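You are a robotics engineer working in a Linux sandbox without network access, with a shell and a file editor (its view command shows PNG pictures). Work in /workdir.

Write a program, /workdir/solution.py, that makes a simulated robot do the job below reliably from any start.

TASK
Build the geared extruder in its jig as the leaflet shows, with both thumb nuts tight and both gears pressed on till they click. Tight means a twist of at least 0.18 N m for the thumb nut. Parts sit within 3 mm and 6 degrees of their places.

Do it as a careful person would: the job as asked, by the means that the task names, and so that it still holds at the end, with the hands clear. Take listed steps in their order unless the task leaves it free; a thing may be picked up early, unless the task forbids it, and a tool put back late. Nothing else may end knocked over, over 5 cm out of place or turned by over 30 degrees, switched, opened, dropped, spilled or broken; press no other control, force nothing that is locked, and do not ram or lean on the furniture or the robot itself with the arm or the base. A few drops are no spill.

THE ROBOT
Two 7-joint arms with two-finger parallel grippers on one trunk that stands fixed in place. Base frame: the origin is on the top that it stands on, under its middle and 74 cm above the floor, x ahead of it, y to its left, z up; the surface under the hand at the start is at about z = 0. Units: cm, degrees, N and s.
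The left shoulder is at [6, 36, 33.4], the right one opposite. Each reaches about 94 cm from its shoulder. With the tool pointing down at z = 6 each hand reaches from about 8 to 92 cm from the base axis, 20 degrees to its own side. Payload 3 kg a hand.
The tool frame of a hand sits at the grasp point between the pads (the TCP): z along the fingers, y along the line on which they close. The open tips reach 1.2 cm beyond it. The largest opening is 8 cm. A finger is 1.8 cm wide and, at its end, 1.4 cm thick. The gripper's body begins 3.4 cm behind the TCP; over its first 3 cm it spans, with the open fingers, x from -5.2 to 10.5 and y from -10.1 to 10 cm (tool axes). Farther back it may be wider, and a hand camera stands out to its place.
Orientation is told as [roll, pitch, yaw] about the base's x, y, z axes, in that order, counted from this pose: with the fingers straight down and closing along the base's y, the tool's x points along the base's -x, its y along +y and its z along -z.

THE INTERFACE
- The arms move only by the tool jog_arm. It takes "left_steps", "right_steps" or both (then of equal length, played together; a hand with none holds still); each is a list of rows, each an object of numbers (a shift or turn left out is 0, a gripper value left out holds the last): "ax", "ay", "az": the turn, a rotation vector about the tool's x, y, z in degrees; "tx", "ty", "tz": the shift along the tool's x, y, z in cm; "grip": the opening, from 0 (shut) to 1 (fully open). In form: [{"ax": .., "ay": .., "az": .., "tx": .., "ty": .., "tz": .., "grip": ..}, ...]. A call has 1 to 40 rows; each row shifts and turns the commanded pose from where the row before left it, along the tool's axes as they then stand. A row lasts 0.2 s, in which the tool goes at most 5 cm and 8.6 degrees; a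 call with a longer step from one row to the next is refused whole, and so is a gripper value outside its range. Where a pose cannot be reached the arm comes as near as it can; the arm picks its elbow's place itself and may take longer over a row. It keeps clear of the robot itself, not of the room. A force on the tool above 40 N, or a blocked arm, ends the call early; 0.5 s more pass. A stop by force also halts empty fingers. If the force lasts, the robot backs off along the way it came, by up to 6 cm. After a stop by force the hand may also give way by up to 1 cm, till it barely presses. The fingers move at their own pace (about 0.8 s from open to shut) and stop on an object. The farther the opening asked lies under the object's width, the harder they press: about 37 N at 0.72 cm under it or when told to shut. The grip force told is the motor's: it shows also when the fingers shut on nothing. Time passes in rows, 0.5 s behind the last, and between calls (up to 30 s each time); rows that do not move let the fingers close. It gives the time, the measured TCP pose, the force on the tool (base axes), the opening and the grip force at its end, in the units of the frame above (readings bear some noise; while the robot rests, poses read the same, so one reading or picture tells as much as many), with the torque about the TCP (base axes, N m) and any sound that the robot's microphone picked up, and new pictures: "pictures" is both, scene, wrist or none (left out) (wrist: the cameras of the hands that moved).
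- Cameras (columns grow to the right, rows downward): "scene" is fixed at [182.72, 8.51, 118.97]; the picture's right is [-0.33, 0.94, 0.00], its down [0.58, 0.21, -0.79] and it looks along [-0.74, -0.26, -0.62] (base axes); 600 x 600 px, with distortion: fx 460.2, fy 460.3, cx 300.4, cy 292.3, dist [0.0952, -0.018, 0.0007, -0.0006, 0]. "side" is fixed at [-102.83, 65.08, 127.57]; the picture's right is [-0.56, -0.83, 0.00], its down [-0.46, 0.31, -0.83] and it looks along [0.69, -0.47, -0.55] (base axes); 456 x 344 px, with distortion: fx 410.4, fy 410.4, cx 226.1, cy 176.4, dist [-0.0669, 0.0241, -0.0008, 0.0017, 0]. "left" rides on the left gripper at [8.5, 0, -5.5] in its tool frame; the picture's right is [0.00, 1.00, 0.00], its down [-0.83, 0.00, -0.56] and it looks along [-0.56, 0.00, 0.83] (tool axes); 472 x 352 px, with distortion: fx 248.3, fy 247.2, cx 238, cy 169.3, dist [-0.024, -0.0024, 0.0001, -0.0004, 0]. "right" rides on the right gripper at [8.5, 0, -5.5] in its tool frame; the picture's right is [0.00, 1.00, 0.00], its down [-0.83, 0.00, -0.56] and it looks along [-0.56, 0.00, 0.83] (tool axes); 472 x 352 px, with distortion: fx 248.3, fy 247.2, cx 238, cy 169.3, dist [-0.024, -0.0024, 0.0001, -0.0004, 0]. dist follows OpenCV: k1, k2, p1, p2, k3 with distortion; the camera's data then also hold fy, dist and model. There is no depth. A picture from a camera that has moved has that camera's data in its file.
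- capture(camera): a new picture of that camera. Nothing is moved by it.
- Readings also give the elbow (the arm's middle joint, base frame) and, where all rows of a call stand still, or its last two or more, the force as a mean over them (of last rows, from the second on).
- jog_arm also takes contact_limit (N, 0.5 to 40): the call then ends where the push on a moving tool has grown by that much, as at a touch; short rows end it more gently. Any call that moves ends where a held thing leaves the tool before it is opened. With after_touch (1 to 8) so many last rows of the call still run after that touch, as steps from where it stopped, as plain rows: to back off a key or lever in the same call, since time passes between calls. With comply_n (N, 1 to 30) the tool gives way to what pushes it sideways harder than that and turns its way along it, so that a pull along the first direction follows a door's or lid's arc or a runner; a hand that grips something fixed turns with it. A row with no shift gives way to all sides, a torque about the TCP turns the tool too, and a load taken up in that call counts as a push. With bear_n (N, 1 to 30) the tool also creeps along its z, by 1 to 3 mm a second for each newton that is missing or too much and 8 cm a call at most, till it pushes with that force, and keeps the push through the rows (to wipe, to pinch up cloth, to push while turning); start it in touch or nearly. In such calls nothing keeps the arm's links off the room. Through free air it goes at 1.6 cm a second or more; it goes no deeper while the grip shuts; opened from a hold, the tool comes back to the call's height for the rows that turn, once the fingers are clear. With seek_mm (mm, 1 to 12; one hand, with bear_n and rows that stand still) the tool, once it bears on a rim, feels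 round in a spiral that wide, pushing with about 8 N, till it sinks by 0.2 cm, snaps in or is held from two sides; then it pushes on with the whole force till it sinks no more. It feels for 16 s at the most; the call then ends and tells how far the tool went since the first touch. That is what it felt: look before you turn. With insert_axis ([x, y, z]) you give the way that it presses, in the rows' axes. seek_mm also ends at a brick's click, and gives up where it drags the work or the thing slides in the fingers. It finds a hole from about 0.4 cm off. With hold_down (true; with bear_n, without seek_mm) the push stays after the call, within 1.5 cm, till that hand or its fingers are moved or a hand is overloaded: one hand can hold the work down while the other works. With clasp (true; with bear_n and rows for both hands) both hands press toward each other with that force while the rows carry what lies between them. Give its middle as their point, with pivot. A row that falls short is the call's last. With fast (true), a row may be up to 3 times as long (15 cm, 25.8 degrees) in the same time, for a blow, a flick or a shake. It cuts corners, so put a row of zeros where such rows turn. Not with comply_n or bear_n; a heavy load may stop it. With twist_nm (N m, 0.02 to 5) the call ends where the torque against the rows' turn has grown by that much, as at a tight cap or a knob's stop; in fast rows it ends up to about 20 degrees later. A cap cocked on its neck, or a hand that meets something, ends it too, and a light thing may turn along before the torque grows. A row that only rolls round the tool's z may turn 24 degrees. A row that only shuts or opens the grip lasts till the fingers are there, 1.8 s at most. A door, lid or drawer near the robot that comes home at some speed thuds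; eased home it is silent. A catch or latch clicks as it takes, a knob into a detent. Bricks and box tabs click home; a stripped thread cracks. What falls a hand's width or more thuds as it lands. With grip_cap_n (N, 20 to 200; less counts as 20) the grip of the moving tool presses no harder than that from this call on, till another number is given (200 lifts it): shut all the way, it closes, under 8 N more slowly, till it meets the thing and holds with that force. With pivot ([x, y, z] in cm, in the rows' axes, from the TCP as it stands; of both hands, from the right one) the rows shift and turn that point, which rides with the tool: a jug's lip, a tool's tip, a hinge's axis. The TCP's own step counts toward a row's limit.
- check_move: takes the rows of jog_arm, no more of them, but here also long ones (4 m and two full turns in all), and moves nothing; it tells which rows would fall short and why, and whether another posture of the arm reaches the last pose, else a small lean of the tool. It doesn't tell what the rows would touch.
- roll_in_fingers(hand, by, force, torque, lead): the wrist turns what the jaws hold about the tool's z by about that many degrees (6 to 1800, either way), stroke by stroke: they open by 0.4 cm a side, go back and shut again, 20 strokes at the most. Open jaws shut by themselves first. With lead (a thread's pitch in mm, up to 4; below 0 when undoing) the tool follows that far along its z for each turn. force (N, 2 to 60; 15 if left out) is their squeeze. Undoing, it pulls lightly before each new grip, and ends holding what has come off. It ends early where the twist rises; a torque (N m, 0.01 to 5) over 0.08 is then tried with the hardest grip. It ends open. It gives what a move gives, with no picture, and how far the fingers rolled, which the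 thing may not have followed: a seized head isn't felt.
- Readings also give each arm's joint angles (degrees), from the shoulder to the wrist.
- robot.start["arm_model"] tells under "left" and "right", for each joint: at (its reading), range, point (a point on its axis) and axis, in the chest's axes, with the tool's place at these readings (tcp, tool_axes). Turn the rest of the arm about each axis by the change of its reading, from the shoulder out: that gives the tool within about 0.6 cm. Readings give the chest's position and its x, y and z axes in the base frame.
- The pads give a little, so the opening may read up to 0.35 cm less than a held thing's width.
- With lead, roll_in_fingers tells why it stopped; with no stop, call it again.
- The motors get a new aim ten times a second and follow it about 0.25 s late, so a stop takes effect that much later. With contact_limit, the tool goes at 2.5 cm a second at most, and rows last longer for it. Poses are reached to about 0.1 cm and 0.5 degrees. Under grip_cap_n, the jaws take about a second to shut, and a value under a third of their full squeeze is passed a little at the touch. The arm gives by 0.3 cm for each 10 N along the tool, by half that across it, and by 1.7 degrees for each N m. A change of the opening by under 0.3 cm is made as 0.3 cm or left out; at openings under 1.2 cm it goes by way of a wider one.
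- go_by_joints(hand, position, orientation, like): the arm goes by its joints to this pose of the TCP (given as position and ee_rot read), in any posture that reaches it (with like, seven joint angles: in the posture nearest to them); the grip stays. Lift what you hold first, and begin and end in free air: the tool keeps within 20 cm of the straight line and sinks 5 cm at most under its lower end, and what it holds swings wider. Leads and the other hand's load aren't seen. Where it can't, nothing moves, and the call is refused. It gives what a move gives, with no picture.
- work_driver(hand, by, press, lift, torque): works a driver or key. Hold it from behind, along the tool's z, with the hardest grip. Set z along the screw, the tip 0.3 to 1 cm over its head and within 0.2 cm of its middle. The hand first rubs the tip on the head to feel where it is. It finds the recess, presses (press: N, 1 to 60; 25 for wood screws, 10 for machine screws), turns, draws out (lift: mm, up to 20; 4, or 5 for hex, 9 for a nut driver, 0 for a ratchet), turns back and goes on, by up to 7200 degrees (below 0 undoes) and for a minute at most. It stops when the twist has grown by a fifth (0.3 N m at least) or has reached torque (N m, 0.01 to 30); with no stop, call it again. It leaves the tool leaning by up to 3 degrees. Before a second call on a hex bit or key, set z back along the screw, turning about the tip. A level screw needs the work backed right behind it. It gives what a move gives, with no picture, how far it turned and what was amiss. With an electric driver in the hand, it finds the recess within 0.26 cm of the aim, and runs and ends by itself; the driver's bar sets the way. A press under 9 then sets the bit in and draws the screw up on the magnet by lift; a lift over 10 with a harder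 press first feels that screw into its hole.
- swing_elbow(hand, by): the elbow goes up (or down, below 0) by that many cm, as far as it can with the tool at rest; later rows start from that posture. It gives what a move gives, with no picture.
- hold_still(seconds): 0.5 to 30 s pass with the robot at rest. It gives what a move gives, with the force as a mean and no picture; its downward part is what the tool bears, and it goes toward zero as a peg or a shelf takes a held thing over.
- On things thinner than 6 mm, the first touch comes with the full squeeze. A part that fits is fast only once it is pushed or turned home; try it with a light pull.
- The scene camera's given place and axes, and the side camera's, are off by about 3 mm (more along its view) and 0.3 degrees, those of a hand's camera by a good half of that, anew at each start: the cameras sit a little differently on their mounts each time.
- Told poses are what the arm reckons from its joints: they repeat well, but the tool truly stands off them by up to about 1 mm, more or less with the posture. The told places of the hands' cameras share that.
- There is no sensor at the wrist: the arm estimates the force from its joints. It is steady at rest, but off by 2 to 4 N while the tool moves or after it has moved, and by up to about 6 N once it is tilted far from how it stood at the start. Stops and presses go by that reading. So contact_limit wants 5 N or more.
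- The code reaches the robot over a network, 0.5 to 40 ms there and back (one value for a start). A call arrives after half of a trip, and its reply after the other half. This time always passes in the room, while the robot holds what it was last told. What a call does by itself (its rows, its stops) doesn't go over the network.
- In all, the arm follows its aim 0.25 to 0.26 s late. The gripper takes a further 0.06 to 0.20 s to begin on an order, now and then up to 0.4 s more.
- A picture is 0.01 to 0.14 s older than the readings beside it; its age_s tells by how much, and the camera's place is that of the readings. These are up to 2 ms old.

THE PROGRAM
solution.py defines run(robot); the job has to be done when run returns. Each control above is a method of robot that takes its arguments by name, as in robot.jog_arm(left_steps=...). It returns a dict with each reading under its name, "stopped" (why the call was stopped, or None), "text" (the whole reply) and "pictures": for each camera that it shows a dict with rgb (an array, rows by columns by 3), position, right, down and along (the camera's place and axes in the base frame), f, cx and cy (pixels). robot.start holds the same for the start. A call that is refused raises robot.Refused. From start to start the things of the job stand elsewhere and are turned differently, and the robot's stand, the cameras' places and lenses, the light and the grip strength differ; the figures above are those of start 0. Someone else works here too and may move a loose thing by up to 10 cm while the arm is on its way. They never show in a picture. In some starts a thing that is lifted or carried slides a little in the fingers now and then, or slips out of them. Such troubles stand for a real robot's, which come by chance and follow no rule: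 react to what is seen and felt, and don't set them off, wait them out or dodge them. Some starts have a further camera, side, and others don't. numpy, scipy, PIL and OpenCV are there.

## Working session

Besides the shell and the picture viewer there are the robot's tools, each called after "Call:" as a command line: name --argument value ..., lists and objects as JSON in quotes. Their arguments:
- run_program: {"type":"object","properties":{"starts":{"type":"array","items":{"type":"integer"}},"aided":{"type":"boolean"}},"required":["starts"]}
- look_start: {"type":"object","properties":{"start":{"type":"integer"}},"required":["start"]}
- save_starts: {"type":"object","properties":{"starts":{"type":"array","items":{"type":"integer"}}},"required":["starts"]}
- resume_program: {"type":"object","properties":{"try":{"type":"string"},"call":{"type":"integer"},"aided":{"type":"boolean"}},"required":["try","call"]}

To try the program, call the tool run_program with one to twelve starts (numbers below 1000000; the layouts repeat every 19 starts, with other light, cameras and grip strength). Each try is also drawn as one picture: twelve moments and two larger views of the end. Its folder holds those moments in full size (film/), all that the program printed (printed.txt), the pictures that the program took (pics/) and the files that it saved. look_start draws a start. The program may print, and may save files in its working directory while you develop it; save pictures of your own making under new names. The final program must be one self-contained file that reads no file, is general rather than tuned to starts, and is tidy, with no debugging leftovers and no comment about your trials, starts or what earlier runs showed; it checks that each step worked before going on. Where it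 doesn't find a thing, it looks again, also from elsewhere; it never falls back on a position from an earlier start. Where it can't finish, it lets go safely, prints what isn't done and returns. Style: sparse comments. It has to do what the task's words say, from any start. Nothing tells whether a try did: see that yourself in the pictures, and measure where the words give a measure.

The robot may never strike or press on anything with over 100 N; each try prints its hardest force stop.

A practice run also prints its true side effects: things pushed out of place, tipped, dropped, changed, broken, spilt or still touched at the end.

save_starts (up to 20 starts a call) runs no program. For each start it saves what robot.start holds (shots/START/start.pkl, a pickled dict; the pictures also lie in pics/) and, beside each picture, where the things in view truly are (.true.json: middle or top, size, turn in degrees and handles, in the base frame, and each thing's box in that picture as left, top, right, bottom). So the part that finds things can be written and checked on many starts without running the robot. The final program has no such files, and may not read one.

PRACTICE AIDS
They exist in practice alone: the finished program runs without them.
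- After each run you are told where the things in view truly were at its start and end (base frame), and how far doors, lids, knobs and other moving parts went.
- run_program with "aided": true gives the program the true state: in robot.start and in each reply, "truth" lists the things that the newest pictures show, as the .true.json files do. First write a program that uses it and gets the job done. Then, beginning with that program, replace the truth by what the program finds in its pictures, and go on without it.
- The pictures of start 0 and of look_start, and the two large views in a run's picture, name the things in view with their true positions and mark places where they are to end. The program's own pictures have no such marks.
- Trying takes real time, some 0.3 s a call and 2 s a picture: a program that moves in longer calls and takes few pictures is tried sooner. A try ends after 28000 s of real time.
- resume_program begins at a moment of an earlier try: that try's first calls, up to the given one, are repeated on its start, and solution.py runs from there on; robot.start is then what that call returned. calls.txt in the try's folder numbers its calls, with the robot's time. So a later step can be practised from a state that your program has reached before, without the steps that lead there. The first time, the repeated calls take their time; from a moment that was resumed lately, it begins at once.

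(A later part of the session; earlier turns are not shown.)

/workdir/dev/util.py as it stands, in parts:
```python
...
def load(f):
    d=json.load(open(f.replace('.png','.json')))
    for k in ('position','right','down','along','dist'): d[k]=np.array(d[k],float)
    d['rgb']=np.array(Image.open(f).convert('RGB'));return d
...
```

```bash
cd /workdir; cat dev/p2_kit.py; cat dev/p3_vision.py
```

```text
# ---------------------------------------------------------------- the kit
# The kit's axes: origin under the frame's middle, x toward the motor's end, y toward FRONT.

BOARD = 0.8
DECK, POST_TOP, STUD_TOP, COVER_TOP = 2.1, 4.3, 5.65, 4.9
MOTOR_X, SHAFT_X, STUDS_X = 3.19, -1.31, (-6.52, 6.61)
PIVOT, SOCKET, IDLER_PIN = (-3.71, -2.1), (-1.81, 2.25), (0.35, 2.1)
ALONG_X, ALONG_Y = pose(R=rot(EY * 90)), pose(R=rot(EX * -90))


def frame_shape():
    s = Shape(0.2)
    s.box(-7.77, 0.97, -2.96, 2.96, 0, DECK, edges="")
    s.box(5.41, 7.77, -2.96, 2.96, 0, DECK, edges="")
    for y in (-2.96, 2.21):
        s.box(0.9, 5.5, y, y + 0.75, 0, DECK, edges="")
    s.box(0.9, 5.5, -2.3, 2.3, 0, 0.3, edges="")
    s.loop(level(rectangle(-7.77, 7.77, -2.96, 2.96), DECK))
    s.loop(level(rectangle(0.97, 5.41, -2.21, 2.21), DECK))
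    s.cylinder(1.495, DECK, 2.5, SHAFT_X, edges="t")
    s.ring(1.235, 2.5, SHAFT_X)
    x, y = SOCKET
    s.box(x - 0.93, x + 0.93, y - 0.73, y + 0.73, DECK, 2.61, edges="t")
    s.loop(level(rectangle(x - 0.77, x + 0.77, y - 0.57, y + 0.57), 2.61))
    for x in STUDS_X:
        s.cylinder(0.795, DECK, POST_TOP, x)
        s.cylinder(0.3, POST_TOP, STUD_TOP - 0.05, x, edges="s")
    s.cylinder(0.3, DECK, 3.3, *PIVOT, edges="ts")
    s.box(-7.27, -6.88, 1.2, 2.82, DECK, 3.16, edges="ts")
    for y in (1.24, 2.77):
        s.box(-6.88, -5.06, y - 0.08, y + 0.08, DECK, 2.51, edges="t")
    return s


def board_shape():
    s = Shape(0.5)
    s.box(-34, 34, -24.5, 9.5, -BOARD, 0, edges="t")
    for x0, x1, y0, y1 in ((13.9, 19.1, -1.6, 3.6), (21.4, 23.6, -17.9, -16.1)):
        for wall in ((x0, x1, y0, y0 + 0.3), (x0, x1, y1 - 0.3, y1), (x0, x0 + 0.3, y0, y1), (x1 - 0.3, x1, y0, y1)):
            s.box(*wall, 0, 0.45, edges="t")
    s.box(21.2, 22.8, 0.3, 1.7, 0, 0.9, edges="t")
    for y in (3.2, -2.6):
        s.box(26.2, 29.6, y - 0.35, y + 0.35, 0, 0.8, edges="t")
    for x in (-4.4, 4.4):
        s.box(x - 0.4, x + 0.4, -17.8, -12.2, 0, 1.0, edges="t")
    for x in (-8.45, 6.1):
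        for y in (-3.65, 1.6):
            s.box(x, x + 2.35, y, y + 2.05, 0, 0.7, edges="")
    s.cylinder(0.89, 0, 0.9, 16.5, -9)
    for x in (22.5, 28):
        s.cylinder(0.6, 0, 0.8, x, -9)
        s.cylinder(0.3, 0.8, 1.4, x, -9)
    for x, y in ((-23.5, 2), (-16.5, 2), (-16.5, -6), (-24, -14)):
        s.cylinder(0.28, 0, 0.6, x, y)
    return s


def leaflet_shape():
    """Origin at the middle of its lower edge; it leans back toward -y."""
    s = Shape(0.6)
    s.box(-21, 21, -29.7, 0, -0.4, 0, at=pose(R=rot(EX * -62)), edges="t")
    return s


def finger_shape(gap):
    """The fingers, in the tool's axes."""
    s = Shape()
    for turn in spins(2):
        at = turn @ pose(EY * gap / 2, np.c_[EY, EZ, EX])
        s.box(0, 1.5, -0.55, 1.2, -0.9, 0.9, at=at, edges="")
        s.prism(np.array([[0.8, -3.4], [2.7, -3.4], [2.7, -2], [1.5, -0.2], [0.5, -0.5]]), -1.05, 1.05, at, "")
    return s


def motor_shape():
    s = Shape()
    a, c = 2.09, 1.85
    outline = np.array([[a, -c], [a, c], [c, a], [-c, a], [-a, c], [-a, -c], [-c, -a], [c, -a]])
    s.prism(outline, 0, 0.6, edges="b")
    s.prism(outline, 0.6, 3.2, edges="ts", tint=True)
    s.prism(outline, 3.2, 3.75, edges="t")
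    s.cylinder(1.1, 3.75, 3.85, edges="t")
    s.cylinder(0.245, 3.85, 6.35, edges="ts")
    for x, y in rectangle(-1.55, 1.55, -1.55, 1.55):
        s.ring(0.13, 3.8, x, y)
    return s


def bearing_shape():
    s = Shape(0.12)
    s.cylinder(1.19, 0, 0.8)
    s.cylinder(0.98, -0.004, 0.804, edges="", tint=True)
    s.cylinder(0.6, -0.008, 0.808, edges="")
    for z in (0, 0.8):
        for radius in (0.98, 0.6, 0.39):
            s.ring(radius, z)
    return s


def shaft_shape():
    s = Shape(0.1)
    s.cylinder(0.385, 0, 0.9, edges="bs")
    s.cylinder(0.6, 0.9, 1.9, tint=True)
    s.cylinder(0.385, 1.9, 4.8, edges="ts")
    return s


def idler_shape():
    s = Shape(0.12)
    s.box(-0.7, 0.7, -0.69, 6.4, 0, 0.8, tint=True)
    s.box(-0.7, 0.58, 5.3, 6.38, 0.8, 1.99, edges="ts", tint=True)
    s.cylinder(0.372, 0.8, 1.7, *IDLER_PIN)
    for z in (0, 0.8):
        s.ring(0.325, z)
    return s


def guide_shape():
    s = Shape(0.1)
    s.box(-0.7, 0.7, -0.5, 0.5, 0, 2.0, tint=True)
    fitting = shifted(ALONG_Y, EZ * 1.3)
    s.cylinder(0.42, 0.5, 1.12, at=fitting, edges="s")
    s.cylinder(0.32, 1.12, 1.6, at=fitting, edges="ts")
    return s


def spring_shape():
    s = Shape(0.1)
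    s.cylinder(0.6, -1.1, 1.1, at=ALONG_X, tint=True)
    return s


def cover_shape():
    s = Shape(0.2)
    s.box(-7.8, 7.8, -2.2, 2.2, 0, 0.6)
    for x, radius in ((STUDS_X[0], 0.37), (STUDS_X[1], 0.37), (SHAFT_X, 0.47), (MOTOR_X, 1.2)):
        s.ring(radius, 0.6, x)
    return s


def nut_shape():
    s = Shape(0.12)
    s.cylinder(0.7, 0, 0.5, edges="bs", tint=True)
    s.cylinder(1.3, 0.5, 1.5, tint=True)
    for z in (0, 1.5):
        s.ring(0.32, z)
    return s


def gear_shape(teeth, root, tip, hub, bore):
    s = Shape(0.13)
    s.cylinder(root, 0, 1.0, edges="", tint=True)
    s.cylinder(hub, 1.0, 2.1, edges="ts", tint=True)
    for z in (0, 2.1):
        s.ring(bore, z)
    tooth = np.array([[root - 0.03, -0.19], [tip, -0.05], [tip, 0.05], [root - 0.03, 0.19]])
    for i in range(teeth):
        at = pose(yaw=360 * i / teeth)
        s.prism(tooth, 0, 1.0, at, edges="", tint=True)
        top = apply(at, level(tooth, 1.0))
        s.line(top[0], top[1])
        s.line(top[2], top[3])
    return s


def spins(n, axis=EZ):
    return [pose(R=rot(axis * 360 * i / n)) for i in range(n)]


class Kind:
    """A kind of part. A grip is (middle, closing axis, width, half sizes of the gripped faces, cost)."""

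    def __init__(self, name, shape, colour, period=360, yaws=24, alike=None, grips=(), fallen=()):
        self.name, self.shape, self.colour, self.grips = name, shape, colour, grips
        self.sure = 0.3
        self.period, self.alike = period, alike or spins(1)
        self.upright = [rot(EZ * period * i / yaws) for i in range(yaws)]
        self.rests = [np.eye(3)] + [rot(turn) for turn in fallen]
        self.fallen = [S[:3, :3] @ rest for rest in self.rests[1:] for S in spins(24)]


ON_SIDE, OVER = EY * 90, EY * 180
FRAME = Kind("frame", frame_shape(), "grey", yaws=72)
KIT_BOARD = Kind("board", board_shape(), None)
LEAFLET = Kind("leaflet", leaflet_shape(), None)
MOTOR = Kind("motor", motor_shape(), "black", 90, 9, spins(4),
             [((0, 0, 2.8), EY, 4.2, (0.9, 0, 0.95), 0)], [ON_SIDE])
BEARING = Kind("bearing", bearing_shape(), "red", 0, 1,
               [S @ F for S in spins(24) for F in (pose(), pose(EZ * 0.8, rot(OVER)))],
               [((0, 0, 0.4), EY, 2.4, (0, 0, 0.4), 0)], [ON_SIDE])
SHAFT = Kind("drive shaft", shaft_shape(), "yellow", 0, 1, spins(24),
             [((0, 0, 3.6), EY, 0.77, (0, 0, 0.9), 0)], [ON_SIDE])
IDLER = Kind("idler arm", idler_shape(), "red", 360, 36, None,
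             [((0, 0, 0.4), EX, 1.4, (0, 0.7, 0.4), 0), ((0, 2.6, 0.4), EX, 1.4, (0, 0.9, 0.4), 0.3),
              ((-0.06, 5.85, 1.4), EY, 1.1, (0.6, 0, 0.6), 1.5)], [ON_SIDE, -ON_SIDE, OVER])
GUIDE = Kind("filament guide", guide_shape(), "green", 360, 24, None,
             [((0, 0, 1.4), EX, 1.4, (0, 0.5, 0.6), 0), ((0, 0.55, 1.3), EY, 2.1, (0.3, 0, 0.3), 1.0)],
             [ON_SIDE, -ON_SIDE, EX * 90, OVER])
SPRING = Kind("spring", spring_shape(), "coil", 180, 18, [S @ F for S in spins(24, EX) for F in spins(2)],
              [((0, 0, 0), EX, 2.2, (0, 0.45, 0.45), 0), ((0, 0, 0), EY, 1.2, (0.9, 0, 0), 0)], [ON_SIDE])
COVER = Kind("cover plate", cover_shape(), "grey", 360, 72, None, [((0.6, 0, 0.3), EY, 4.4, (0.9, 0, 0.3), 0)])
NUT = Kind("thumb nut", nut_shape(), "black", 0, 1, spins(24),
           [((0, 0, 1.0), EY, 2.6, (0, 0, 0.5), 0)], [ON_SIDE, OVER])
PINION = Kind("small gear", gear_shape(11, 0.88, 1.28, 0.75, 0.26), "yellow", 360 / 11, 4, spins(22),
              [((0, 0, 1.55), EY, 1.5, (0, 0, 0.55), 0)], [ON_SIDE, OVER])
WHEEL = Kind("large gear", gear_shape(34, 3.17, 3.58, 1.2, 0.395), "orange", 360 / 34, 4, spins(34),
             [((0, 0, 1.55), EY, 2.4, (0, 0, 0.55), 0)], [OVER])


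class Body:
    def __init__(self, kind, T, shape=None):
        self.kind, self.shape, self.T = kind, shape or kind.shape, T
        self.seat = None  # its pose in the kit's axes, once it is built in

    def middle(self):
        return apply(self.T, self.shape.middle())


# ---------------------------------------------------------------- vision

WOOD = np.array([190.0, 150.0, 97.0], np.float32)
BINS = 8


def ramp(x, zero, one):
    return np.clip((x - zero) / (one - zero), 0, 1)


def wood_colour(rgb):
    image = cv2.blur(rgb, (3, 3)).astype(np.float32)
    r, g, b = image.transpose(2, 0, 1)
    wood = (r > 1.08 * g) & (r < 1.7 * g) & (b < 0.85 * g) & (b > 0.4 * g) & (r > 1.5 * b) & (g > 0.7 * np.median(g))
    return np.median(image[wood], 0) if wood.mean() > 0.03 else None


class View:
    """A wrist picture, white-balanced on the board's wood."""

    def __init__(self, picture, tool, gap, mount, wood):
        u, _, vt = np.linalg.svd(np.c_[picture["right"], picture["down"], picture["along"]])
        self.told = pose(picture["position"], u @ vt)
        self.T = self.told @ mount
        self.tool, self.fingers = tool, Body(None, tool, finger_shape(gap))
        self.focal = np.array([picture["f"], picture.get("fy", picture["f"])])
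        self.centre = np.array([picture["cx"], picture["cy"]])
        self.lens = np.asarray(picture.get("dist", np.zeros(5)), float)
        self.image = cv2.GaussianBlur(picture["rgb"].astype(np.float32) * (WOOD / wood), (0, 0), 0.65)
        self.size = np.array(self.image.shape[1::-1])
        gx, gy = (cv2.Scharr(self.image, -1, *d) / 16 for d in ((1, 0), (0, 1)))
        self.noise = float(np.median(norm(gx)))
        slopes = np.array([norm(gx * x + gy * y) for x, y in circle(1, 2 * BINS)[:BINS].tolist()])
        excess = (slopes - np.roll(slopes, BINS // 2, 0) - self.noise).clip(0)
        self.edges = excess / (excess + 10)

    def _distort(self, xy):
        k1, k2, p1, p2, k3 = self.lens
        x, y = xy[..., 0], xy[..., 1]
        r = x * x + y * y
        g = 1 + r * (k1 + r * (k2 + r * k3))
        return np.stack([x * g + 2 * p1 * x * y + p2 * (r + 2 * x * x), y * g + p1 * (r + 2 * y * y) + 2 * p2 * x * y], -1)

    def project(self, points):
        c = (points - self.T[:3, 3]) @ self.T[:3, :3]
        return self._distort((c[..., :2] / c[..., 2:].clip(0.5)).clip(-1.8, 1.8)) * self.focal + self.centre

    def depth(self, points):
        return (points - self.T[:3, 3]) @ self.T[:3, 2]

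    def rays(self, pixels):
        seen = xy = (pixels - self.centre) / self.focal
        for _ in range(3):
            xy = xy + seen - self._distort(xy)
        return xy @ self.T[:3, :2].T + self.T[:3, 2]

    def on_level(self, pixel, z):
        ray = self.rays(pixel)
        return self.T[:3, 3] + ray * (z - self.T[2, 3]) / min(ray[2], -0.05)

    def shows(self, pixels, margin=4):
        return ((pixels >= margin) & (pixels < self.size - 1 - margin)).all(-1)

    def at(self, image, pixels):
        x, y = np.moveaxis(np.rint(pixels).astype(int).clip(0, self.size - 1), -1, 0)
        return image[y, x]

    def tint(self, colour):
        """How much each pixel has the colour, from 0 to 1."""
        r, g, b = self.image.transpose(2, 0, 1) + 4
        warm, blue = r / g, b / g
        if colour == "red":
            return ramp(warm, 1.35, 1.65) * ramp(blue, 0.6, 0.72)
        if colour == "orange":
            return ramp(warm, 1.45, 1.75) * ramp(blue, 0.9, 0.78)
        if colour == "green":
            return ramp(warm, 0.98, 0.82) * ramp(blue, 1.05, 0.9)
        if colour == "black":
            return ramp(r, 135, 100) * np.maximum(ramp(blue, 0.66, 0.78), ramp(r, 70, 50)) * ramp(blue, 1.5, 1.3)
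        if colour == "grey":
            return ramp(blue, 0.69, 0.76) * ramp(warm, 1.23, 1.16)
        yellow = ramp(blue, 0.58, 0.46) * ramp(warm, 0.9, 1.05) * ramp(warm, 1.95, 1.7)
        return cv2.morphologyEx(yellow, cv2.MORPH_CLOSE, disc(3)) if colour == "coil" else yellow

    def depth_map(self, bodies, box=None):
        """The depth at which the fingers or the bodies block each pixel."""
        box = np.array([[0, 0], self.size]) if box is None else box
        nearest = np.full(self.size[::-1], 1e3, np.float32)
        for body in [self.fingers] + list(bodies):
            eye = apply(inv(body.T), self.T[:3, 3])
            for solid in body.shape.solids:
                corners = apply(body.T, solid[2])
                pixels = self.project(corners) if self.depth(corners).min() > 0.5 else box
                x0, y0 = np.maximum(pixels.min(0) - 3, box[0]).astype(int)
                x1, y1 = np.minimum(pixels.max(0) + 4, box[1]).astype(int)
                if x0 < x1 and y0 < y1:
                    rays = self.rays(np.stack(np.meshgrid(np.arange(x0, x1), np.arange(y0, y1)), -1))
                    hit = body.shape.cast(eye, rays @ body.T[:3, :3], solid)[..., 0]
                    nearest[y0:y1, x0:x1] = np.minimum(nearest[y0:y1, x0:x1], hit)
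        return cv2.erode(nearest, disc(2))

    def blobs(self, colour, z, least, most, known=()):
        """Where patches of the colour, of an area in this range, lie at height z."""
        mask = (self.tint(colour) > 0.5) & (cv2.erode(self.depth_map(known), disc(4)) > 999)
        _, _, stats, centres = cv2.connectedComponentsWithStats(mask.astype(np.uint8))
        found = []
        for count, centre in zip(stats[1:, 4], centres[1:]):
            if count >= 12 and self.shows(centre, 5):
                p = self.on_level(centre, z)
                if least < count * (self.depth(p) / self.focal[0]) ** 2 < most:
                    found.append(p)
        return found

    def nearest_edges(self, image, pixels, normals, reach):
        """The offset to the likeliest edge along each normal, and the trust in it."""
        steps = np.arange(-reach - 1, reach + 1.01, 0.5)
        profile = 0
        for side in (-1, 0, 1):
            grid = (pixels + side * normals[:, ::-1] * [1, -1])[:, None] + steps[:, None] * normals[:, None]
            profile = profile + np.atleast_3d(cv2.remap(image, grid.astype(np.float32), None, cv2.INTER_CUBIC)) / 3
        slope = norm(profile[:, 2:] - profile[:, :-2])
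        steps, inner = steps[2:-2], slope[:, 1:-1]
        peak = (inner >= slope[:, 2:]) & (inner > slope[:, :-2])
        best = (peak * inner / (inner + 30) * np.exp(-0.5 * (steps / (0.7 * reach)) ** 2)).argmax(1)
        rows = np.arange(len(best))
        before, top, after = (slope[rows, best + i] for i in range(3))
        offset = steps[best] + 0.25 * ((before - after) / np.minimum(before - 2 * top + after, -1e-6)).clip(-1, 1)
        return offset, peak[rows, best] * ramp(top, 1.5 * self.noise + 1, 1.5 * self.noise + 9)


def disc(radius):
    return cv2.getStructuringElement(cv2.MORPH_ELLIPSE, (2 * radius + 1,) * 2)


def lattice(reach, step):
    axes = [np.arange(-round(r / step), round(r / step) + 1) * step for r in reach]
    return np.stack(np.meshgrid(*axes), -1).reshape(-1, 3)


def thinned(array, most):
    return array[::len(array) // most + 1]


class Sight:
    """One kind of part near one place in one view, behind whatever else is known to be there."""

    def __init__(self, view, kind, place, others, slack=2.0):
        self.view, self.kind, self.shape = view, kind, kind.shape
        radius = 1.5 * (kind.shape.radius() + slack) * view.focal[0] / max(view.depth(place), 3)
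        box = (view.project(place) + [[-radius], [radius]]).clip(0, view.size)
        self.blocked = view.depth_map(others, box)
        self.tint = view.tint(kind.colour) if any(kind.shape.tinted) else None

    def _clear(self, pixels, depth):
        return self.view.shows(pixels) & (0.98 * depth < self.view.at(self.blocked, pixels))

    def edges(self, T, most=2000):
        """The edge points in sight, their pixels and their normals in the picture."""
        eye = apply(inv(T), self.view.T[:3, 3])
        points, tangents = (thinned(a, most) for a in self.shape.edges_from(eye))
        world = apply(T, points)
        pixels = self.view.project(world)
        along = self.view.project(apply(T, points + 0.01 * tangents)) - pixels
        normals = unit(along)[:, ::-1] * [1, -1]
        seen = self._clear(pixels, self.view.depth(world)) & ~self.shape.hides(points, eye)
        if self.kind.colour == "coil":
            rays = self.view.rays(np.stack([pixels + normals, pixels - normals])) @ T[:3, :3]
            seen &= np.isinf(self.shape.cast(eye, rays).min(-1)).any(0)
        return world[seen], pixels[seen], normals[seen]

    def _patches(self, T):
        """Pixels that should have the part's colour, and pixels round it that should not."""
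        corners = self.view.project(apply(T, self.shape.corners))
        step = max(1.0, np.sqrt(np.prod(np.ptp(corners, axis=0) + 1)) / 22)
        low, high = corners.min(0) - 2 * step, corners.max(0) + 3 * step
        pixels = np.stack(np.meshgrid(*(np.arange(a, b, step) for a, b in zip(low, high))), -1)
        hits = self.shape.cast(apply(inv(T), self.view.T[:3, 3]), self.view.rays(pixels) @ T[:3, :3])
        depth = hits.min(-1)
        solid = np.isfinite(depth)
        inside = solid & np.array(self.shape.tinted)[hits.argmin(-1)]
        around = (cv2.dilate(inside.astype(np.uint8), disc(2)) > 0) & ~inside
        clear = self._clear(pixels, np.where(solid, depth, self.view.depth(apply(T, self.shape.corners)).min()))
        return pixels[inside & clear], pixels[around & clear]

    def scores(self, T, shifts=np.zeros((1, 3))):
        """How well the picture bears out the pose under each shift (0 to 1), and the weight of that."""
        view = self.view
        _, pixels, normals = self.edges(T, 300)
        if len(pixels) < 12:
            return np.zeros(len(shifts)), 0.0
        middle = apply(T, self.shape.middle())
        moves = np.rint(view.project(middle + shifts) - view.project(middle))
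        _, first, back = np.unique(moves @ [1, 4096], return_index=True, return_inverse=True)
        moves = moves[first][:, None]
        bins = np.rint(np.arctan2(normals[:, 1], normals[:, 0]) * BINS / np.pi).astype(int) % BINS
        x, y = np.moveaxis(np.rint(pixels + moves).astype(int).clip(0, view.size - 1), -1, 0)
        score = view.edges[bins, y, x].mean(1)
        if self.tint is not None:
            inside, around = self._patches(T)
            if min(len(inside), len(around)) > 3:
                means = [view.at(self.tint, thinned(p, 120) + moves).mean(1) for p in (inside, around)]
                share = 0.45 * min(1.0, len(inside) / 60)
                score = (1 - share) * score + share * (means[0] - means[1])
        return score[back], len(pixels)


def match(sights, T, shifts=np.zeros((1, 3))):
    """The best of the shifted poses, with its score."""
    scores, weights = zip(*(s.scores(T, shifts) for s in sights))
    total = np.dot(weights, scores) / (sum(weights) + 5) - 0.002 * norm(shifts)
    return total.max(), shifted(T, shifts[total.argmax()])


def turned(shape, T, R):
    """The pose with the same middle and the orientation R."""
    return pose(apply(T, shape.middle()) - R @ shape.middle(), R)


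def climb(sights, T, axes, free, turns=(16, 8, 4)):
    """Improves a pose by turns about the axes and by shifts along the free directions."""
    shape = sights[0].shape
    for turn in turns:
        step = 0.04 + 0.008 * turn
        shifts = lattice([4 * step * (i < len(free)) for i in range(3)], step)[:, :len(free)] @ np.array(free)
        for _ in range(5):
            options = [np.eye(3)] + [rot(axis * turn * side) for axis in axes for side in (1, -1)]
            results = [match(sights, turned(shape, T, R @ T[:3, :3]), shifts) for R in options]
            best = int(np.argmax([r[0] - 0.003 * (i > 0) for i, r in enumerate(results)]))
            score, T = results[best]
            if best == 0:
                break
    return score, T


def edge_equations(sight, T, reach):
    """Offsets of the picture's edges from the model's, their weights and their change with a shift of each point."""
    view = sight.view
    world, pixels, normals = sight.edges(T)
    if len(world) < 8:
        return np.zeros((0, 3)), np.zeros(0), np.zeros(0), np.zeros((0, 3))
    image = cv2.GaussianBlur(sight.tint, (0, 0), 1) * 100 if sight.kind.colour == "coil" else view.image
    offset, trust = view.nearest_edges(image, pixels, normals, reach)
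    slope = np.stack([np.sum((view.project(world + 1e-3 * e) - pixels) * normals, 1) for e in np.eye(3)], 1) / 1e-3
    return world, offset, trust / (1 + (offset / (0.4 * reach)) ** 2) ** 2, slope


def refine(sights, T, prior=None, spread=(1, 1, 1, 10, 10, 10), axes=np.eye(3), reaches=(3, 3, 2, 2, 1.5, 1.5)):
    """Fits a pose to the edges, drawn to a prior with this spread along and about the axes.

    The arm's small errors are allowed for in all views but the last, which the result agrees with."""
    shape = sights[0].shape
    prior = T if prior is None else prior
    drift = np.zeros((len(sights), 3))
    stiffness = 1 / np.r_[spread, np.full(drift.size - 3, 0.03), np.full(3, 0.003)] ** 2
    for reach in reaches:
        middle = apply(T, shape.middle())
        away = np.r_[(middle - apply(prior, shape.middle())) @ axes, rotvec(T @ inv(prior)) @ axes, drift.ravel()]
        H, b = np.diag(stiffness), -stiffness * away
        for i, sight in enumerate(sights):
            world, offset, weight, slope = edge_equations(sight, shifted(T, drift[i]), reach)
            J = np.zeros((len(world), len(b)))
            J[:, :6] = np.c_[slope @ axes, np.radians(np.cross(world - middle, slope)) @ axes]
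            J[:, 6 + 3 * i:9 + 3 * i] = slope
            H += J.T @ (J * weight[:, None])
            b += J.T @ (weight * offset)
        step = np.linalg.solve(H, b)
        T = shifted(turned(shape, T, rot(axes @ step[3:6]) @ T[:3, :3]), axes @ step[:3])
        drift += step[6:].reshape(-1, 3)
    return T


def calibrate(views, T, mount):
    """Fits the camera's place on its mount together with the frame's pose, from views all round it."""
    sights = [Sight(view, FRAME, T[:3, 3], []) for view in views]
    stiffness = 1 / np.r_[[1, 1, 1, 0.05, 0.05, 5], [0.3] * 3, [0.3] * 3, [0.02] * 3 * len(views)] ** 2
    total = np.zeros(len(stiffness))
    for reach in (7, 6, 5, 4, 3, 3, 2, 2, 1.5, 1.5):
        total[:6] = 0, 0, 0, *rotvec(swing(EZ, T[:3, 2]))
        H, b = np.diag(stiffness), -stiffness * total
        for i, sight in enumerate(sights):
            camera = sight.view.T = sight.view.told @ mount
            own = slice(12 + 3 * i, 15 + 3 * i)
            world, offset, weight, slope = edge_equations(sight, shifted(T, total[own]), reach)
            J = np.zeros((len(world), len(b)))
            J[:, :6] = np.c_[slope, np.radians(np.cross(world - T[:3, 3], slope))]
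            J[:, 6:9] = -slope @ camera[:3, :3]
            J[:, 9:12] = -np.radians(np.cross(world - camera[:3, 3], slope)) @ camera[:3, :3]
            J[:, own] = slope
            H += J.T @ (J * weight[:, None])
            b += J.T @ (weight * offset)
        step = np.linalg.solve(H, b)
        total += step
        T = pose(T[:3, 3] + step[:3], rot(step[3:6]) @ T[:3, :3])
        mount = mount @ pose(step[6:9], rot(step[9:12]))
    return T, mount
```

```bash
cd /workdir; cat dev/p4_world.py; cat dev/tv.py; cat dev/lib0.py; cat dev/util.py
```

```text
# ---------------------------------------------------------------- what is where

WANTED = (WHEEL, IDLER, GUIDE, BEARING, BEARING, SHAFT, PINION, SPRING, COVER, MOTOR, NUT, NUT)
HOLDERS = {BEARING: [(22.5, -9, 0.8), (28, -9, 0.8)], SHAFT: [(16.5, -9, 0.18)], COVER: [(0, -15, 1.0)]}
PATCHES = {WHEEL: (8, 70), IDLER: (2.5, 20), GUIDE: (0.5, 6), BEARING: (0.5, 4), SHAFT: (0.3, 2.5), PINION: (1.5, 9),
           SPRING: (0.6, 5), COVER: (15, 120), MOTOR: (0.5, 35), NUT: (1.5, 14)}
SURE = 0.42


def find_frame(view):
    """The frame's pose and the score for it: it is the large grey thing on the wood."""
    best = 0.0, None
    for place in view.blobs("grey", BOARD + DECK, 50, 220):
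        sights = [Sight(view, FRAME, place, [])]
        shifts = lattice((3.5, 3.5, 0), 0.25)
        tries = [match(sights, pose([*place[:2], BOARD], R), shifts) for R in FRAME.upright]
        for _, T in sorted(tries, key=lambda t: -t[0])[:4]:
            best = max(best, climb(sights, T, [EZ], [EX, EY], (2, 1)), key=lambda t: t[0])
    return best


class World:
    def __init__(self, kit):
        self.frame, self.board = Body(FRAME, kit), Body(KIT_BOARD, kit)
        self.leaflet = Body(LEAFLET, kit @ pose((0, -27, -0.4)))
        self.parts = []

    def bodies(self, *but):
        return [b for b in [self.frame, self.board, self.leaflet] + self.parts if b not in but]

    def move_kit(self, T):
        self.frame.T = T
        for part in self.parts:
            if part.seat is not None:
                part.T = T @ part.seat

    def beyond_board(self, place):
        x, y, _ = apply(inv(self.board.T), place)
        return max(abs(x) - 34, abs(y + 7.5) - 17)

    def ground(self, place):
        return self.board.T[2, 3] - BOARD * (self.beyond_board(place) > 0)

    def resting(self, kind, place, R):
        """The part with its middle over this place, lying on what is there."""
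        T = pose(place - R @ kind.shape.middle(), R)
        return shifted(T, EZ * (self.ground(place) - apply(T, kind.shape.corners)[:, 2].min()))

    def sights(self, views, kind, place, *but):
        showing = [v for v in views if v.shows(v.project(place)) and v.depth(place) > 3]
        return [Sight(v, kind, place, self.bodies(*but)) for v in showing]

    def fit_furniture(self, views):
        sights = [Sight(v, KIT_BOARD, self.board.middle(), [self.frame]) for v in views]
        self.board.T = refine(sights, self.board.T, spread=(0.3, 0.3, 0.02, 0.01, 0.01, 1), reaches=(4, 3, 2, 2))
        sights = [Sight(v, LEAFLET, self.leaflet.middle(), []) for v in views]
        for reach, step in ((8, 0.4), (2, 0.2)):
            shifts = lattice((reach, reach / 2, 0), step) @ self.board.T[:3, :3].T
            tries = [match(sights, self.leaflet.T @ pose(yaw=a), shifts) for a in np.arange(-4, 4.1) * reach / 8]
            self.leaflet.T = max(tries, key=lambda t: t[0])[1]
        self.leaflet.T = refine(sights, self.leaflet.T, spread=(3, 3, 0.02, 0.02, 0.02, 3), reaches=(9, 7, 5, 4, 3, 2))

    def seeds(self, kind, views):
        known = [b for b in self.bodies(self.board) if b.kind is not COVER]
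        places = []
        for view in views:
            for place in view.blobs(kind.colour, self.board.T[2, 3] + 0.9, *PATCHES[kind], known):
                if self.beyond_board(place) < 22 and all(norm(place - p) > 1 for p in places):
                    places.append(place)
        return places

    def spot(self, kind, views, fallen=False):
        """The likeliest pose of a part of this kind that is not yet known, with its score."""
        best = 0.0, None
        taken = [p.middle() for p in self.parts if p.kind is kind]
        for holder in HOLDERS.get(kind, ()):
            T = self.board.T @ pose(holder)
            place = apply(T, kind.shape.middle())
            sights = self.sights(views, kind, place)
            if sights and all(norm(place - p) > 2 for p in taken):
                best = max(best, match(sights, T, lattice((0.3, 0.3, 0), 0.06)), key=lambda t: t[0])
        if best[0] > kind.sure:
            return best
        reach = 3.0 if kind is MOTOR else 0.8 + 0.25 * kind.shape.radius()
        for place in self.seeds(kind, views):
            sights = self.sights(sorted(views, key=lambda v: norm(v.project(place) - v.centre))[:3], kind, place)
            shifts = lattice((reach, reach, 0.45 * (len(sights) > 1)), 0.15)
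            tries = [match(sights, self.resting(kind, place, R), shifts) for R in kind.upright + kind.fallen * fallen]
            for score, T in sorted(tries, key=lambda t: -t[0])[:2]:
                if score > 0.6 * max(best[0], kind.sure):
                    found = climb(sights, T, [EX, EY, EZ], [EX, EY, EZ][:1 + min(len(sights), 2)], (14, 7))
                    if all(norm(apply(found[1], kind.shape.middle()) - p) > 2 for p in taken):
                        best = max(best, found, key=lambda t: t[0])
        return best

import sys,pickle,time,os;sys.path.insert(0,'/workdir/dev')
os.environ['OPENBLAS_NUM_THREADS']='1'
from util import tile,save
for f in ('p1_geom','p2_kit','p3_vision','p4_world'): exec(compile(open(f'/workdir/dev/{f}.py').read(),f,'exec'))
NM={'motor':'extruder motor','bearing':'sealed bearing','spring':'idler spring'}
def overlay(v,bodies,sc=2):
    im=cv2.resize(v.image.clip(0,255).astype(np.uint8),None,fx=sc,fy=sc,interpolation=cv2.INTER_CUBIC)
    for b in bodies:
        for p in Sight(v,b.kind,b.middle(),[o for o in bodies if o is not b],50).edges(b.T)[1]:
            x,y=np.rint((p+.5)*sc-.5).astype(int);im[y,x]=(0,255,255) 
    return im
if __name__=='__main__':
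  for s in sys.argv[1:]:
    L=pickle.load(open(f'runs/005_start{s}/log.pkl','rb'));t0=time.time()
    wood=wood_colour(L[0][1]['rgb']);V=[View(p,pose(P,R),8,np.eye(4),wood) for _,p,P,R,_ in L]
    tr={(t['name'],tuple(t['centre'])):t for l in L for t in (l[4]['things'] if isinstance(l[4],dict) else l[4])}
    sc,T=find_frame(V[0]);T2,m=calibrate(V[5:],T,np.eye(4))
    print('START',s,'frame %.2f'%sc,T[:3,3].round(2),T2[:3,3].round(2),round(yaw_of(T2),2),'mount',m[:3,3].round(2),rotvec(m).round(2),'t %.1f'%(time.time()-t0),'noise %.1f'%V[0].noise)
    for v in V: v.T=v.told@m
    W=World(T2);W.fit_furniture(V[:5]);lt=[t for t in tr.values() if 'leaflet' in t['name']][0];out=[f"leaflet {(W.leaflet.T[:3,3]-lt['centre']).round(1)[:2]} {wrap(yaw_of(W.leaflet.T)+180-lt['yaw']):.0f}"]
    for k in WANTED:
        sc,T=W.spot(k,V[1:5])
        if T is None: out.append(k.name+' NONE');continue
        b=Body(k,T);W.parts.append(b)
        t=min((t for t in tr.values() if t['name']==NM.get(k.name,k.name)),key=lambda t:norm(b.middle()-t['centre']))
        out.append(f"{k.name.split()[0]} {sc:.2f} e{norm(b.middle()-t['centre']):.1f}"+(f" y{wrap(yaw_of(T)+180-t['yaw'],k.period):.0f}" if k.period>40 else '')+(f" t{angle_between(EZ,T[:3,2]):.0f}/{t['tilt']}" if t['tilt'] or T[2,2]<.999 else ''))
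    print('  ','; '.join(out),'t %.1f'%(time.time()-t0))
  save(tile([overlay(v,W.bodies()) for v in V[1:5]],2),'/tmp/a.png')
import numpy as np, cv2, pickle
from scipy.spatial.transform import Rotation as Rot
R0=np.diag([-1.,1,-1])
def rpy(r,p,y): return Rot.from_euler('xyz',[r,p,y],degrees=True).as_matrix()@R0
class Arm:
    def __init__(s,robot,hand):
        s.r=robot;s.h=hand;s.upd(robot.start)
    def upd(s,o):
        s.o=o
        s.p=np.array(o[s.h+'_position'],float);s.R=rpy(*o[s.h+'_ee_rot'])
        s.f=np.array(o[s.h+'_ft_force']);s.gap=o[s.h+'_finger_gap'];s.q=o[s.h+'_joint angles']
        return o
    def jog(s,rows,**k):
        return s.upd(s.r.jog_arm(**{s.h+'_steps':rows},**k))
    def rows(s,p,R=None,step=4.,ang=8.,grip=None):
        R=s.R if R is None else R
        p=np.array(p,float)
        rv=Rot.from_matrix(s.R.T@R).as_rotvec(degrees=True)
        n=int(max(1,np.ceil(np.linalg.norm(p-s.p)/step),np.ceil(np.linalg.norm(rv)/ang)))
        out=[];Rc=s.R.copy();d=(p-s.p)/n;dR=Rot.from_rotvec(rv/n,degrees=True).as_matrix()
        for i in range(n):
            t=Rc.T@d
            row=dict(tx=t[0],ty=t[1],tz=t[2],ax=rv[0]/n,ay=rv[1]/n,az=rv[2]/n)
            row={a:float(b) for a,b in row.items()}
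            if grip is not None: row['grip']=grip
            out.append(row);Rc=Rc@dR
        return out
    def go(s,p,R=None,step=4.,ang=8.,grip=None,**k):
        rows=s.rows(p,R,step,ang,grip)
        for i in range(0,len(rows),40):
            o=s.jog(rows[i:i+40],**k)
            if o['stopped']: print('STOPPED',o['stopped']);break
        return o
    def cam_at(s,c,R):
        return s.go(np.array(c)-R@np.array([8.5,0,-5.5]),R)
    def pic(s):
        return s.r.capture(camera=s.h)['pictures'][s.h]
import numpy as np, cv2, json
from PIL import Image
def load(f):
    d=json.load(open(f.replace('.png','.json')))
    for k in ('position','right','down','along','dist'): d[k]=np.array(d[k],float)
    d['rgb']=np.array(Image.open(f).convert('RGB'));return d
def proj(d,P):
    P=np.asarray(P,float);M=np.array([d['right'],d['down'],d['along']])
    c=(P-d['position'])@M.T;x=c[...,0]/c[...,2];y=c[...,1]/c[...,2];r=x*x+y*y
    k1,k2,p1,p2,k3=d['dist'];g=1+k1*r+k2*r*r
    return np.stack([d['f']*(x*g+2*p1*x*y+p2*(r+2*x*x))+d['cx'],d['fy']*(y*g+p1*(r+2*y*y)+2*p2*x*y)+d['cy']],-1)
def ortho(d,o,u,v,ur,vr,s=60,grid=True,gain=1.3):
    U,V=np.meshgrid(np.arange(ur[0],ur[1],1/s),np.arange(vr[1],vr[0],-1/s))
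    P=np.array(o)+U[...,None]*np.array(u)+V[...,None]*np.array(v)
    m=proj(d,P).astype(np.float32)
    im=cv2.remap(d['rgb'],m[...,0],m[...,1],cv2.INTER_CUBIC)
    im=np.clip(im*gain,0,255).astype(np.uint8)
    if grid:
        for a in range(int(np.ceil(ur[0])),int(ur[1])+1):
            for b in range(int(np.ceil(vr[0])),int(vr[1])+1):
                cv2.drawMarker(im,(int(round((a-ur[0])*s)),int(round((vr[1]-b)*s))),(0,255,255),cv2.MARKER_CROSS,7,1)
            cv2.putText(im,str(a),(int((a-ur[0])*s)-5,12),0,.45,(255,255,255),1)
        for b in range(int(np.ceil(vr[0])),int(vr[1])+1): cv2.putText(im,str(b),(2,int((vr[1]-b)*s)+4),0,.45,(255,255,255),1)
    return im
def tile(ims,cols):
    h=max(i.shape[0] for i in ims);w=max(i.shape[1] for i in ims)
    W=np.zeros((h*((len(ims)+cols-1)//cols),w*cols,3),np.uint8)
    for k,i in enumerate(ims): W[k//cols*h:k//cols*h+i.shape[0],k%cols*w:k%cols*w+i.shape[1]]=i
    return W
def save(im,f='/tmp/a.jpg'): Image.fromarray(im).save(f,quality=92)
```

```bash
cd /workdir; ls runs runs/003_start0/pics | head -70; python3 - <<'E'
import sys;sys.path.insert(0,'dev')
from util import *
import glob
fs=sorted(glob.glob('runs/003_start0/pics/*left.png'))
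print(len(fs))
E
python3 dev/tv.py 4 9
```

```text
runs:
002_start0
003_start0
004_start0
005_start11
005_start13
005_start15
005_start16
005_start3
005_start4
005_start5
005_start7
005_start8
005_start9

runs/003_start0/pics:
000_left.json
000_left.png
000_right.json
000_right.png
000_scene.json
000_scene.png
000_side.json
000_side.png
004_left.json
004_left.png
006_left.json
006_left.png
008_left.json
008_left.png
011_left.json
011_left.png
013_left.json
013_left.png
015_left.json
015_left.png
017_left.json
017_left.png
019_left.json
019_left.png
022_left.json
022_left.png
024_left.json
024_left.png
026_left.json
026_left.png
029_left.json
029_left.png
031_left.json
031_left.png
033_left.json
033_left.png
036_left.json
036_left.png
038_left.json
038_left.png
040_left.json
040_left.png
043_left.json
043_left.png
045_left.json
045_left.png
047_left.json
047_left.png
049_left.json
049_left.png
051_left.json
051_left.png
054_left.json
054_left.png
33
START 4 frame 0.54 [47.15  6.    0.8 ] [47.33  6.07  0.28] 0.05 mount [-0.05 -0.12  0.33] [-0.06  0.15  0.13] t 1.7 noise 4.0
   leaflet [1.7 9.6] 0; large 0.69 e0.7; idler 0.67 e0.8 y0; filament 0.67 e1.0 y4; bearing 0.76 e0.8; bearing 0.74 e0.7; drive 0.54 e0.8; small 0.72 e0.8 t7/0; spring 0.65 e0.6 y-2 t28/0; cover 0.43 e0.7 y0; motor 0.60 e28.5 y26 t16/0; thumb 0.77 e0.8; thumb 0.60 e1.4 t21/0 t 25.6
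START 9 frame 0.46 [47.74  5.86  0.8 ] [47.8   6.07  0.81] -0.07 mount [ 0.13 -0.06 -0.01] [-0.26  0.11  0.05] t 1.5 noise 4.9
   leaflet [2.2 9.7] 0; large 0.59 e0.2; idler 0.69 e0.3 y-1 t7/0; filament 0.63 e0.3 y-5 t7/0; bearing 0.65 e0.2; bearing 0.61 e0.2; drive 0.41 e0.4; small 0.62 e0.2; spring 0.69 e0.2 y1 t31/169; cover 0.68 e17.2 y-180 t14/0; motor 0.52 e0.4 y0 t7/0; thumb 0.78 e0.1; thumb 0.77 e0.2 t 35.4
```

View /workdir/start0/pics/000_scene.png

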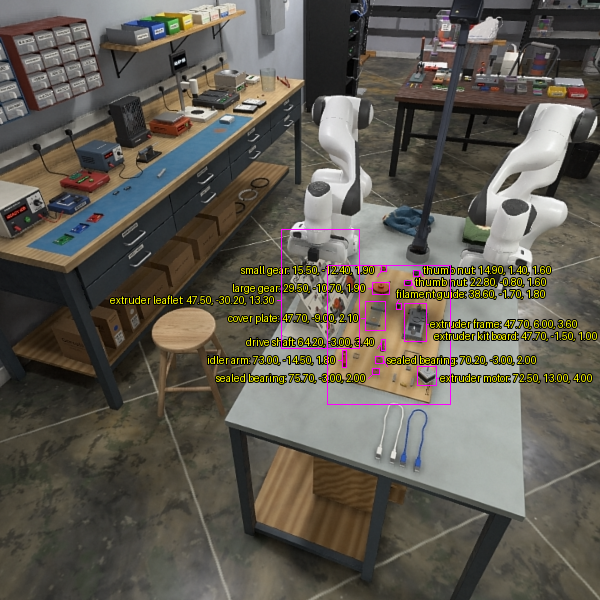

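View /tmp/a.png

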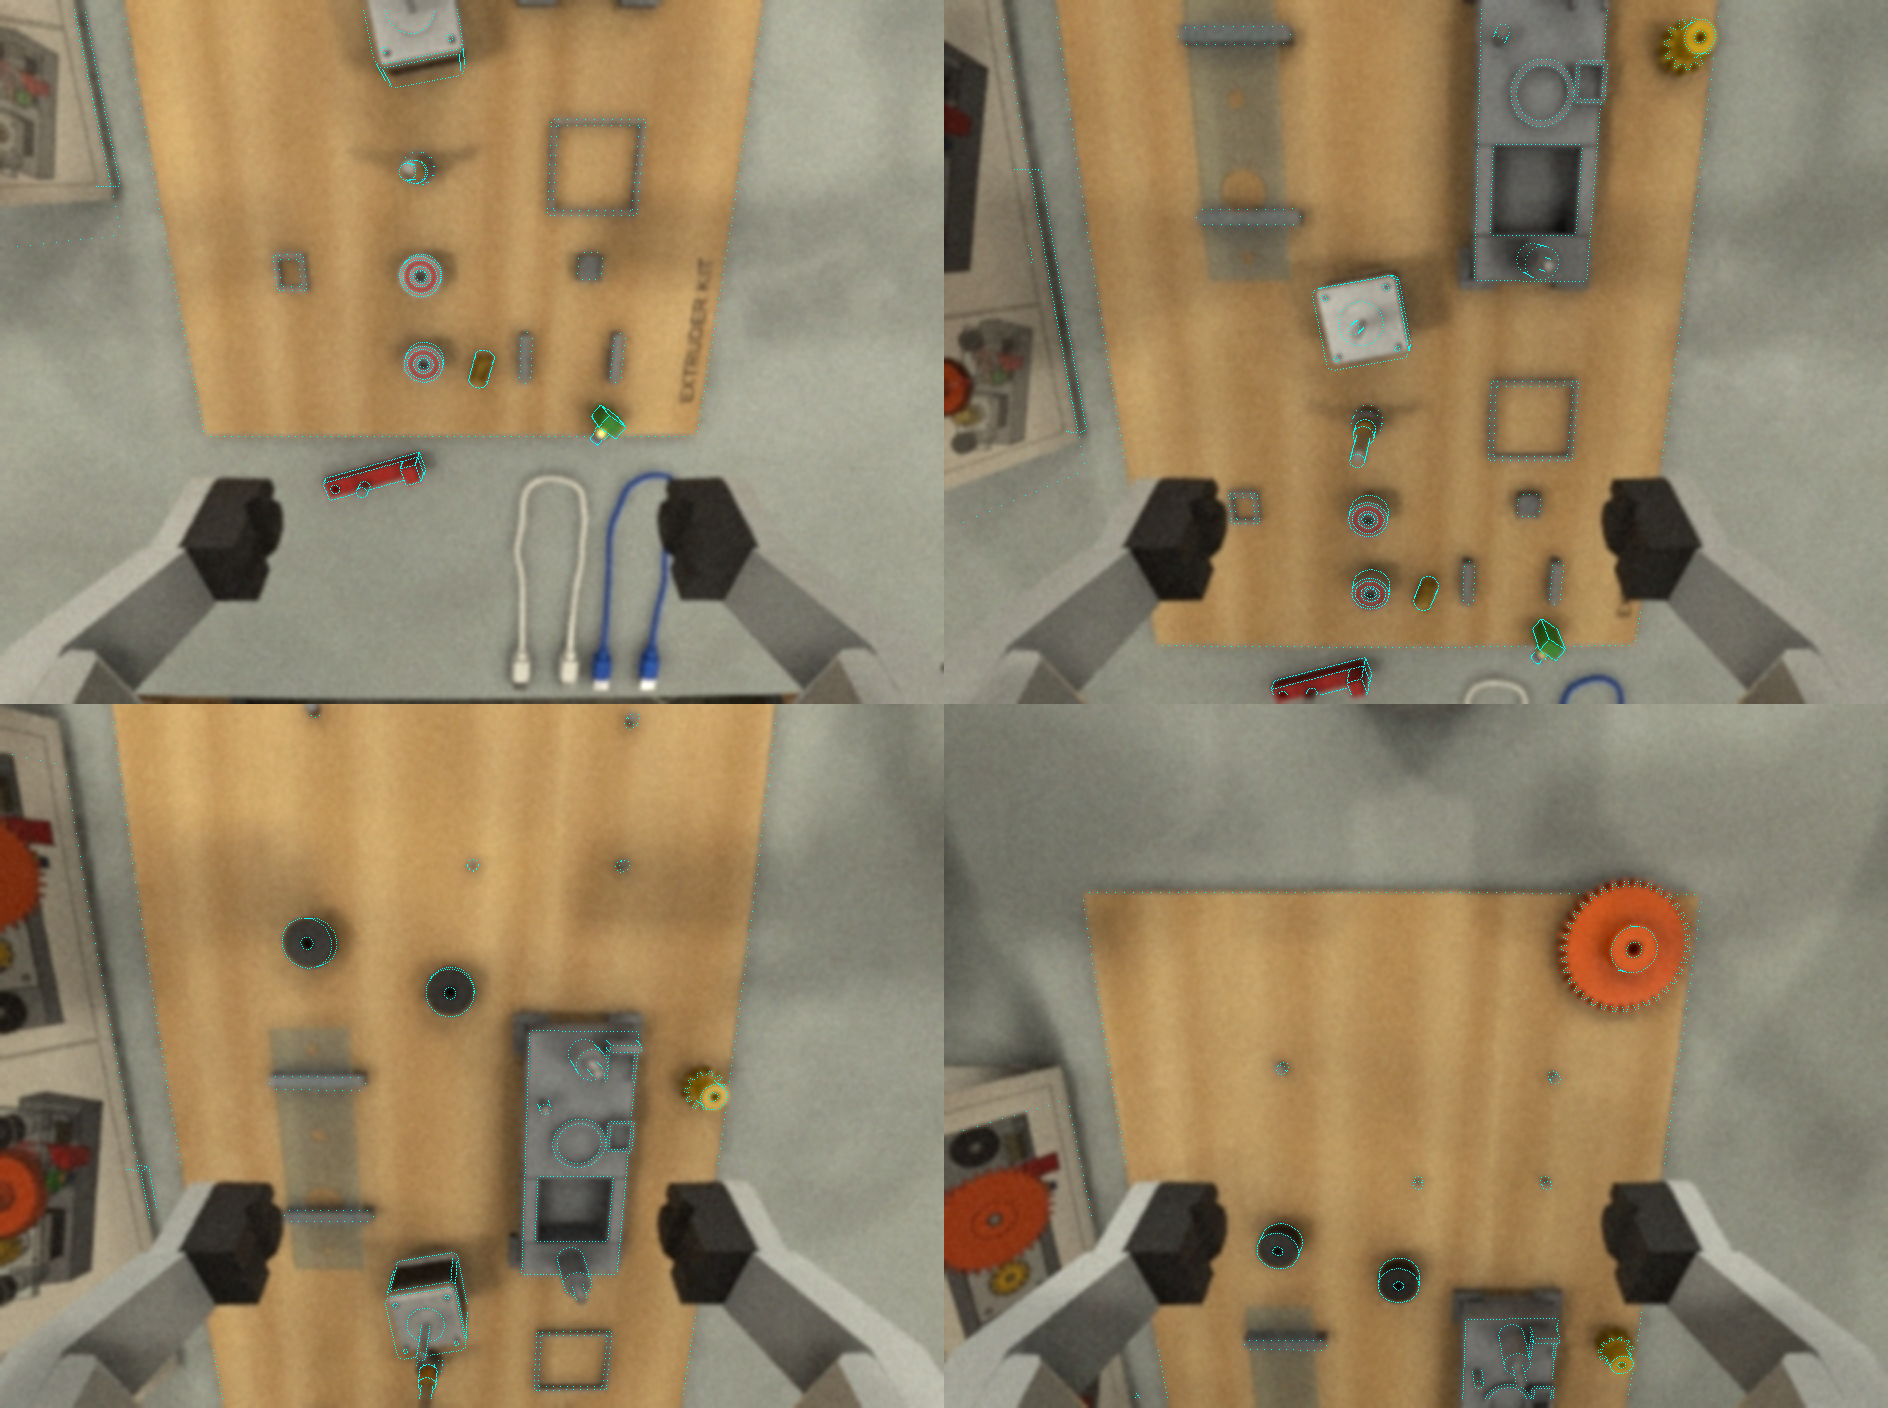

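```bash
cd /workdir; python3 - <<'E'
import pickle
s=pickle.load(open('shots/0/start.pkl','rb'))
print(s.keys())
m=s['arm_model']['left']
print(m if not isinstance(m,dict) else {k:v for k,v in m.items()})
E
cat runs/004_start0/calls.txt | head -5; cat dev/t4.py
```

```text
dict_keys(['stopped', 'text', 'clock', 'left_position', 'left_ee_rot', 'left_ft_force', 'left_wrist_torque', 'left_finger_gap', 'left_grasp_force', 'left_joint angles', 'left_elbow', 'right_position', 'right_ee_rot', 'right_ft_force', 'right_wrist_torque', 'right_finger_gap', 'right_grasp_force', 'right_joint angles', 'right_elbow', 'chest position', 'chest axes', 'pictures', 'arm_model'])
{'at': [6.58, -8.86, 5.94, 136.27, 1.17, 52.42, 11.83], 'range': [[-164.0, 164.0], [-99.0, 99.0], [-164.0, 164.0], [6.0, 174.0], [-164.0, 164.0], [-33.0, 179.0], [-209.0, 119.0]], 'point': [[6.0, 36.0, 0.0], [6.0, 36.0, 0.0], [1.17, 36.56, 31.23], [9.12, 34.78, 32.49], [43.84, 27.39, 15.68], [43.84, 27.39, 15.68], [52.48, 25.59, 5.0]], 'axis': [[0.0, 0.0, -1.0], [0.1145, 0.9934, 0.0], [0.1529, -0.0176, -0.9881], [0.2156, 0.9764, 0.0159], [-0.7771, 0.1616, 0.6082], [0.2034, 0.9791, -0.0003], [-0.0021, 0.0007, 1.0]], 'slides': [False, False, False, False, False, False, False], 'tcp': [52.5, 25.58, -5.0], 'tool_axes': [[-1.0, -0.0016, -0.0021], [-0.0016, 1.0, -0.0007], [0.0021, -0.0007, -1.0]]}
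1 1.5 s jog_arm
2 2.9 s jog_arm
3 6.0 s jog_arm
4 7.0 s hold_still
5 7.7 s jog_arm
def run(robot):
    L=Arm(robot,'left');Rr=Arm(robot,'right')
    Rr.go([Rr.p[0],Rr.p[1],36]);Rr.go([35,-48,38])
    L.go([L.p[0],L.p[1],32])
    out=[]
    def shot(tag):
        o=L.jog([{}],pictures='wrist');out.append((tag,o['pictures']['left'],L.p,L.R,o.get('truth')))
    L.cam_at([40,0,42],rpy(0,20,0));shot('over')
    for x,t in ((69,15),(52,20),(34,20),(15,20)):
        L.cam_at([x,0,29],rpy(0,t,0));shot('survey')
    L.go([47,6,14],rpy(0,0,0))
    for y,t in ((0,25),(0,0),(-90,0),(-179,0)):
        R=rpy(0,t,y);L.cam_at(np.array([47,6,3])-R@np.array([-.56,0,.83])*17,R);shot('cal')
    pickle.dump(out,open('log.pkl','wb'))
```

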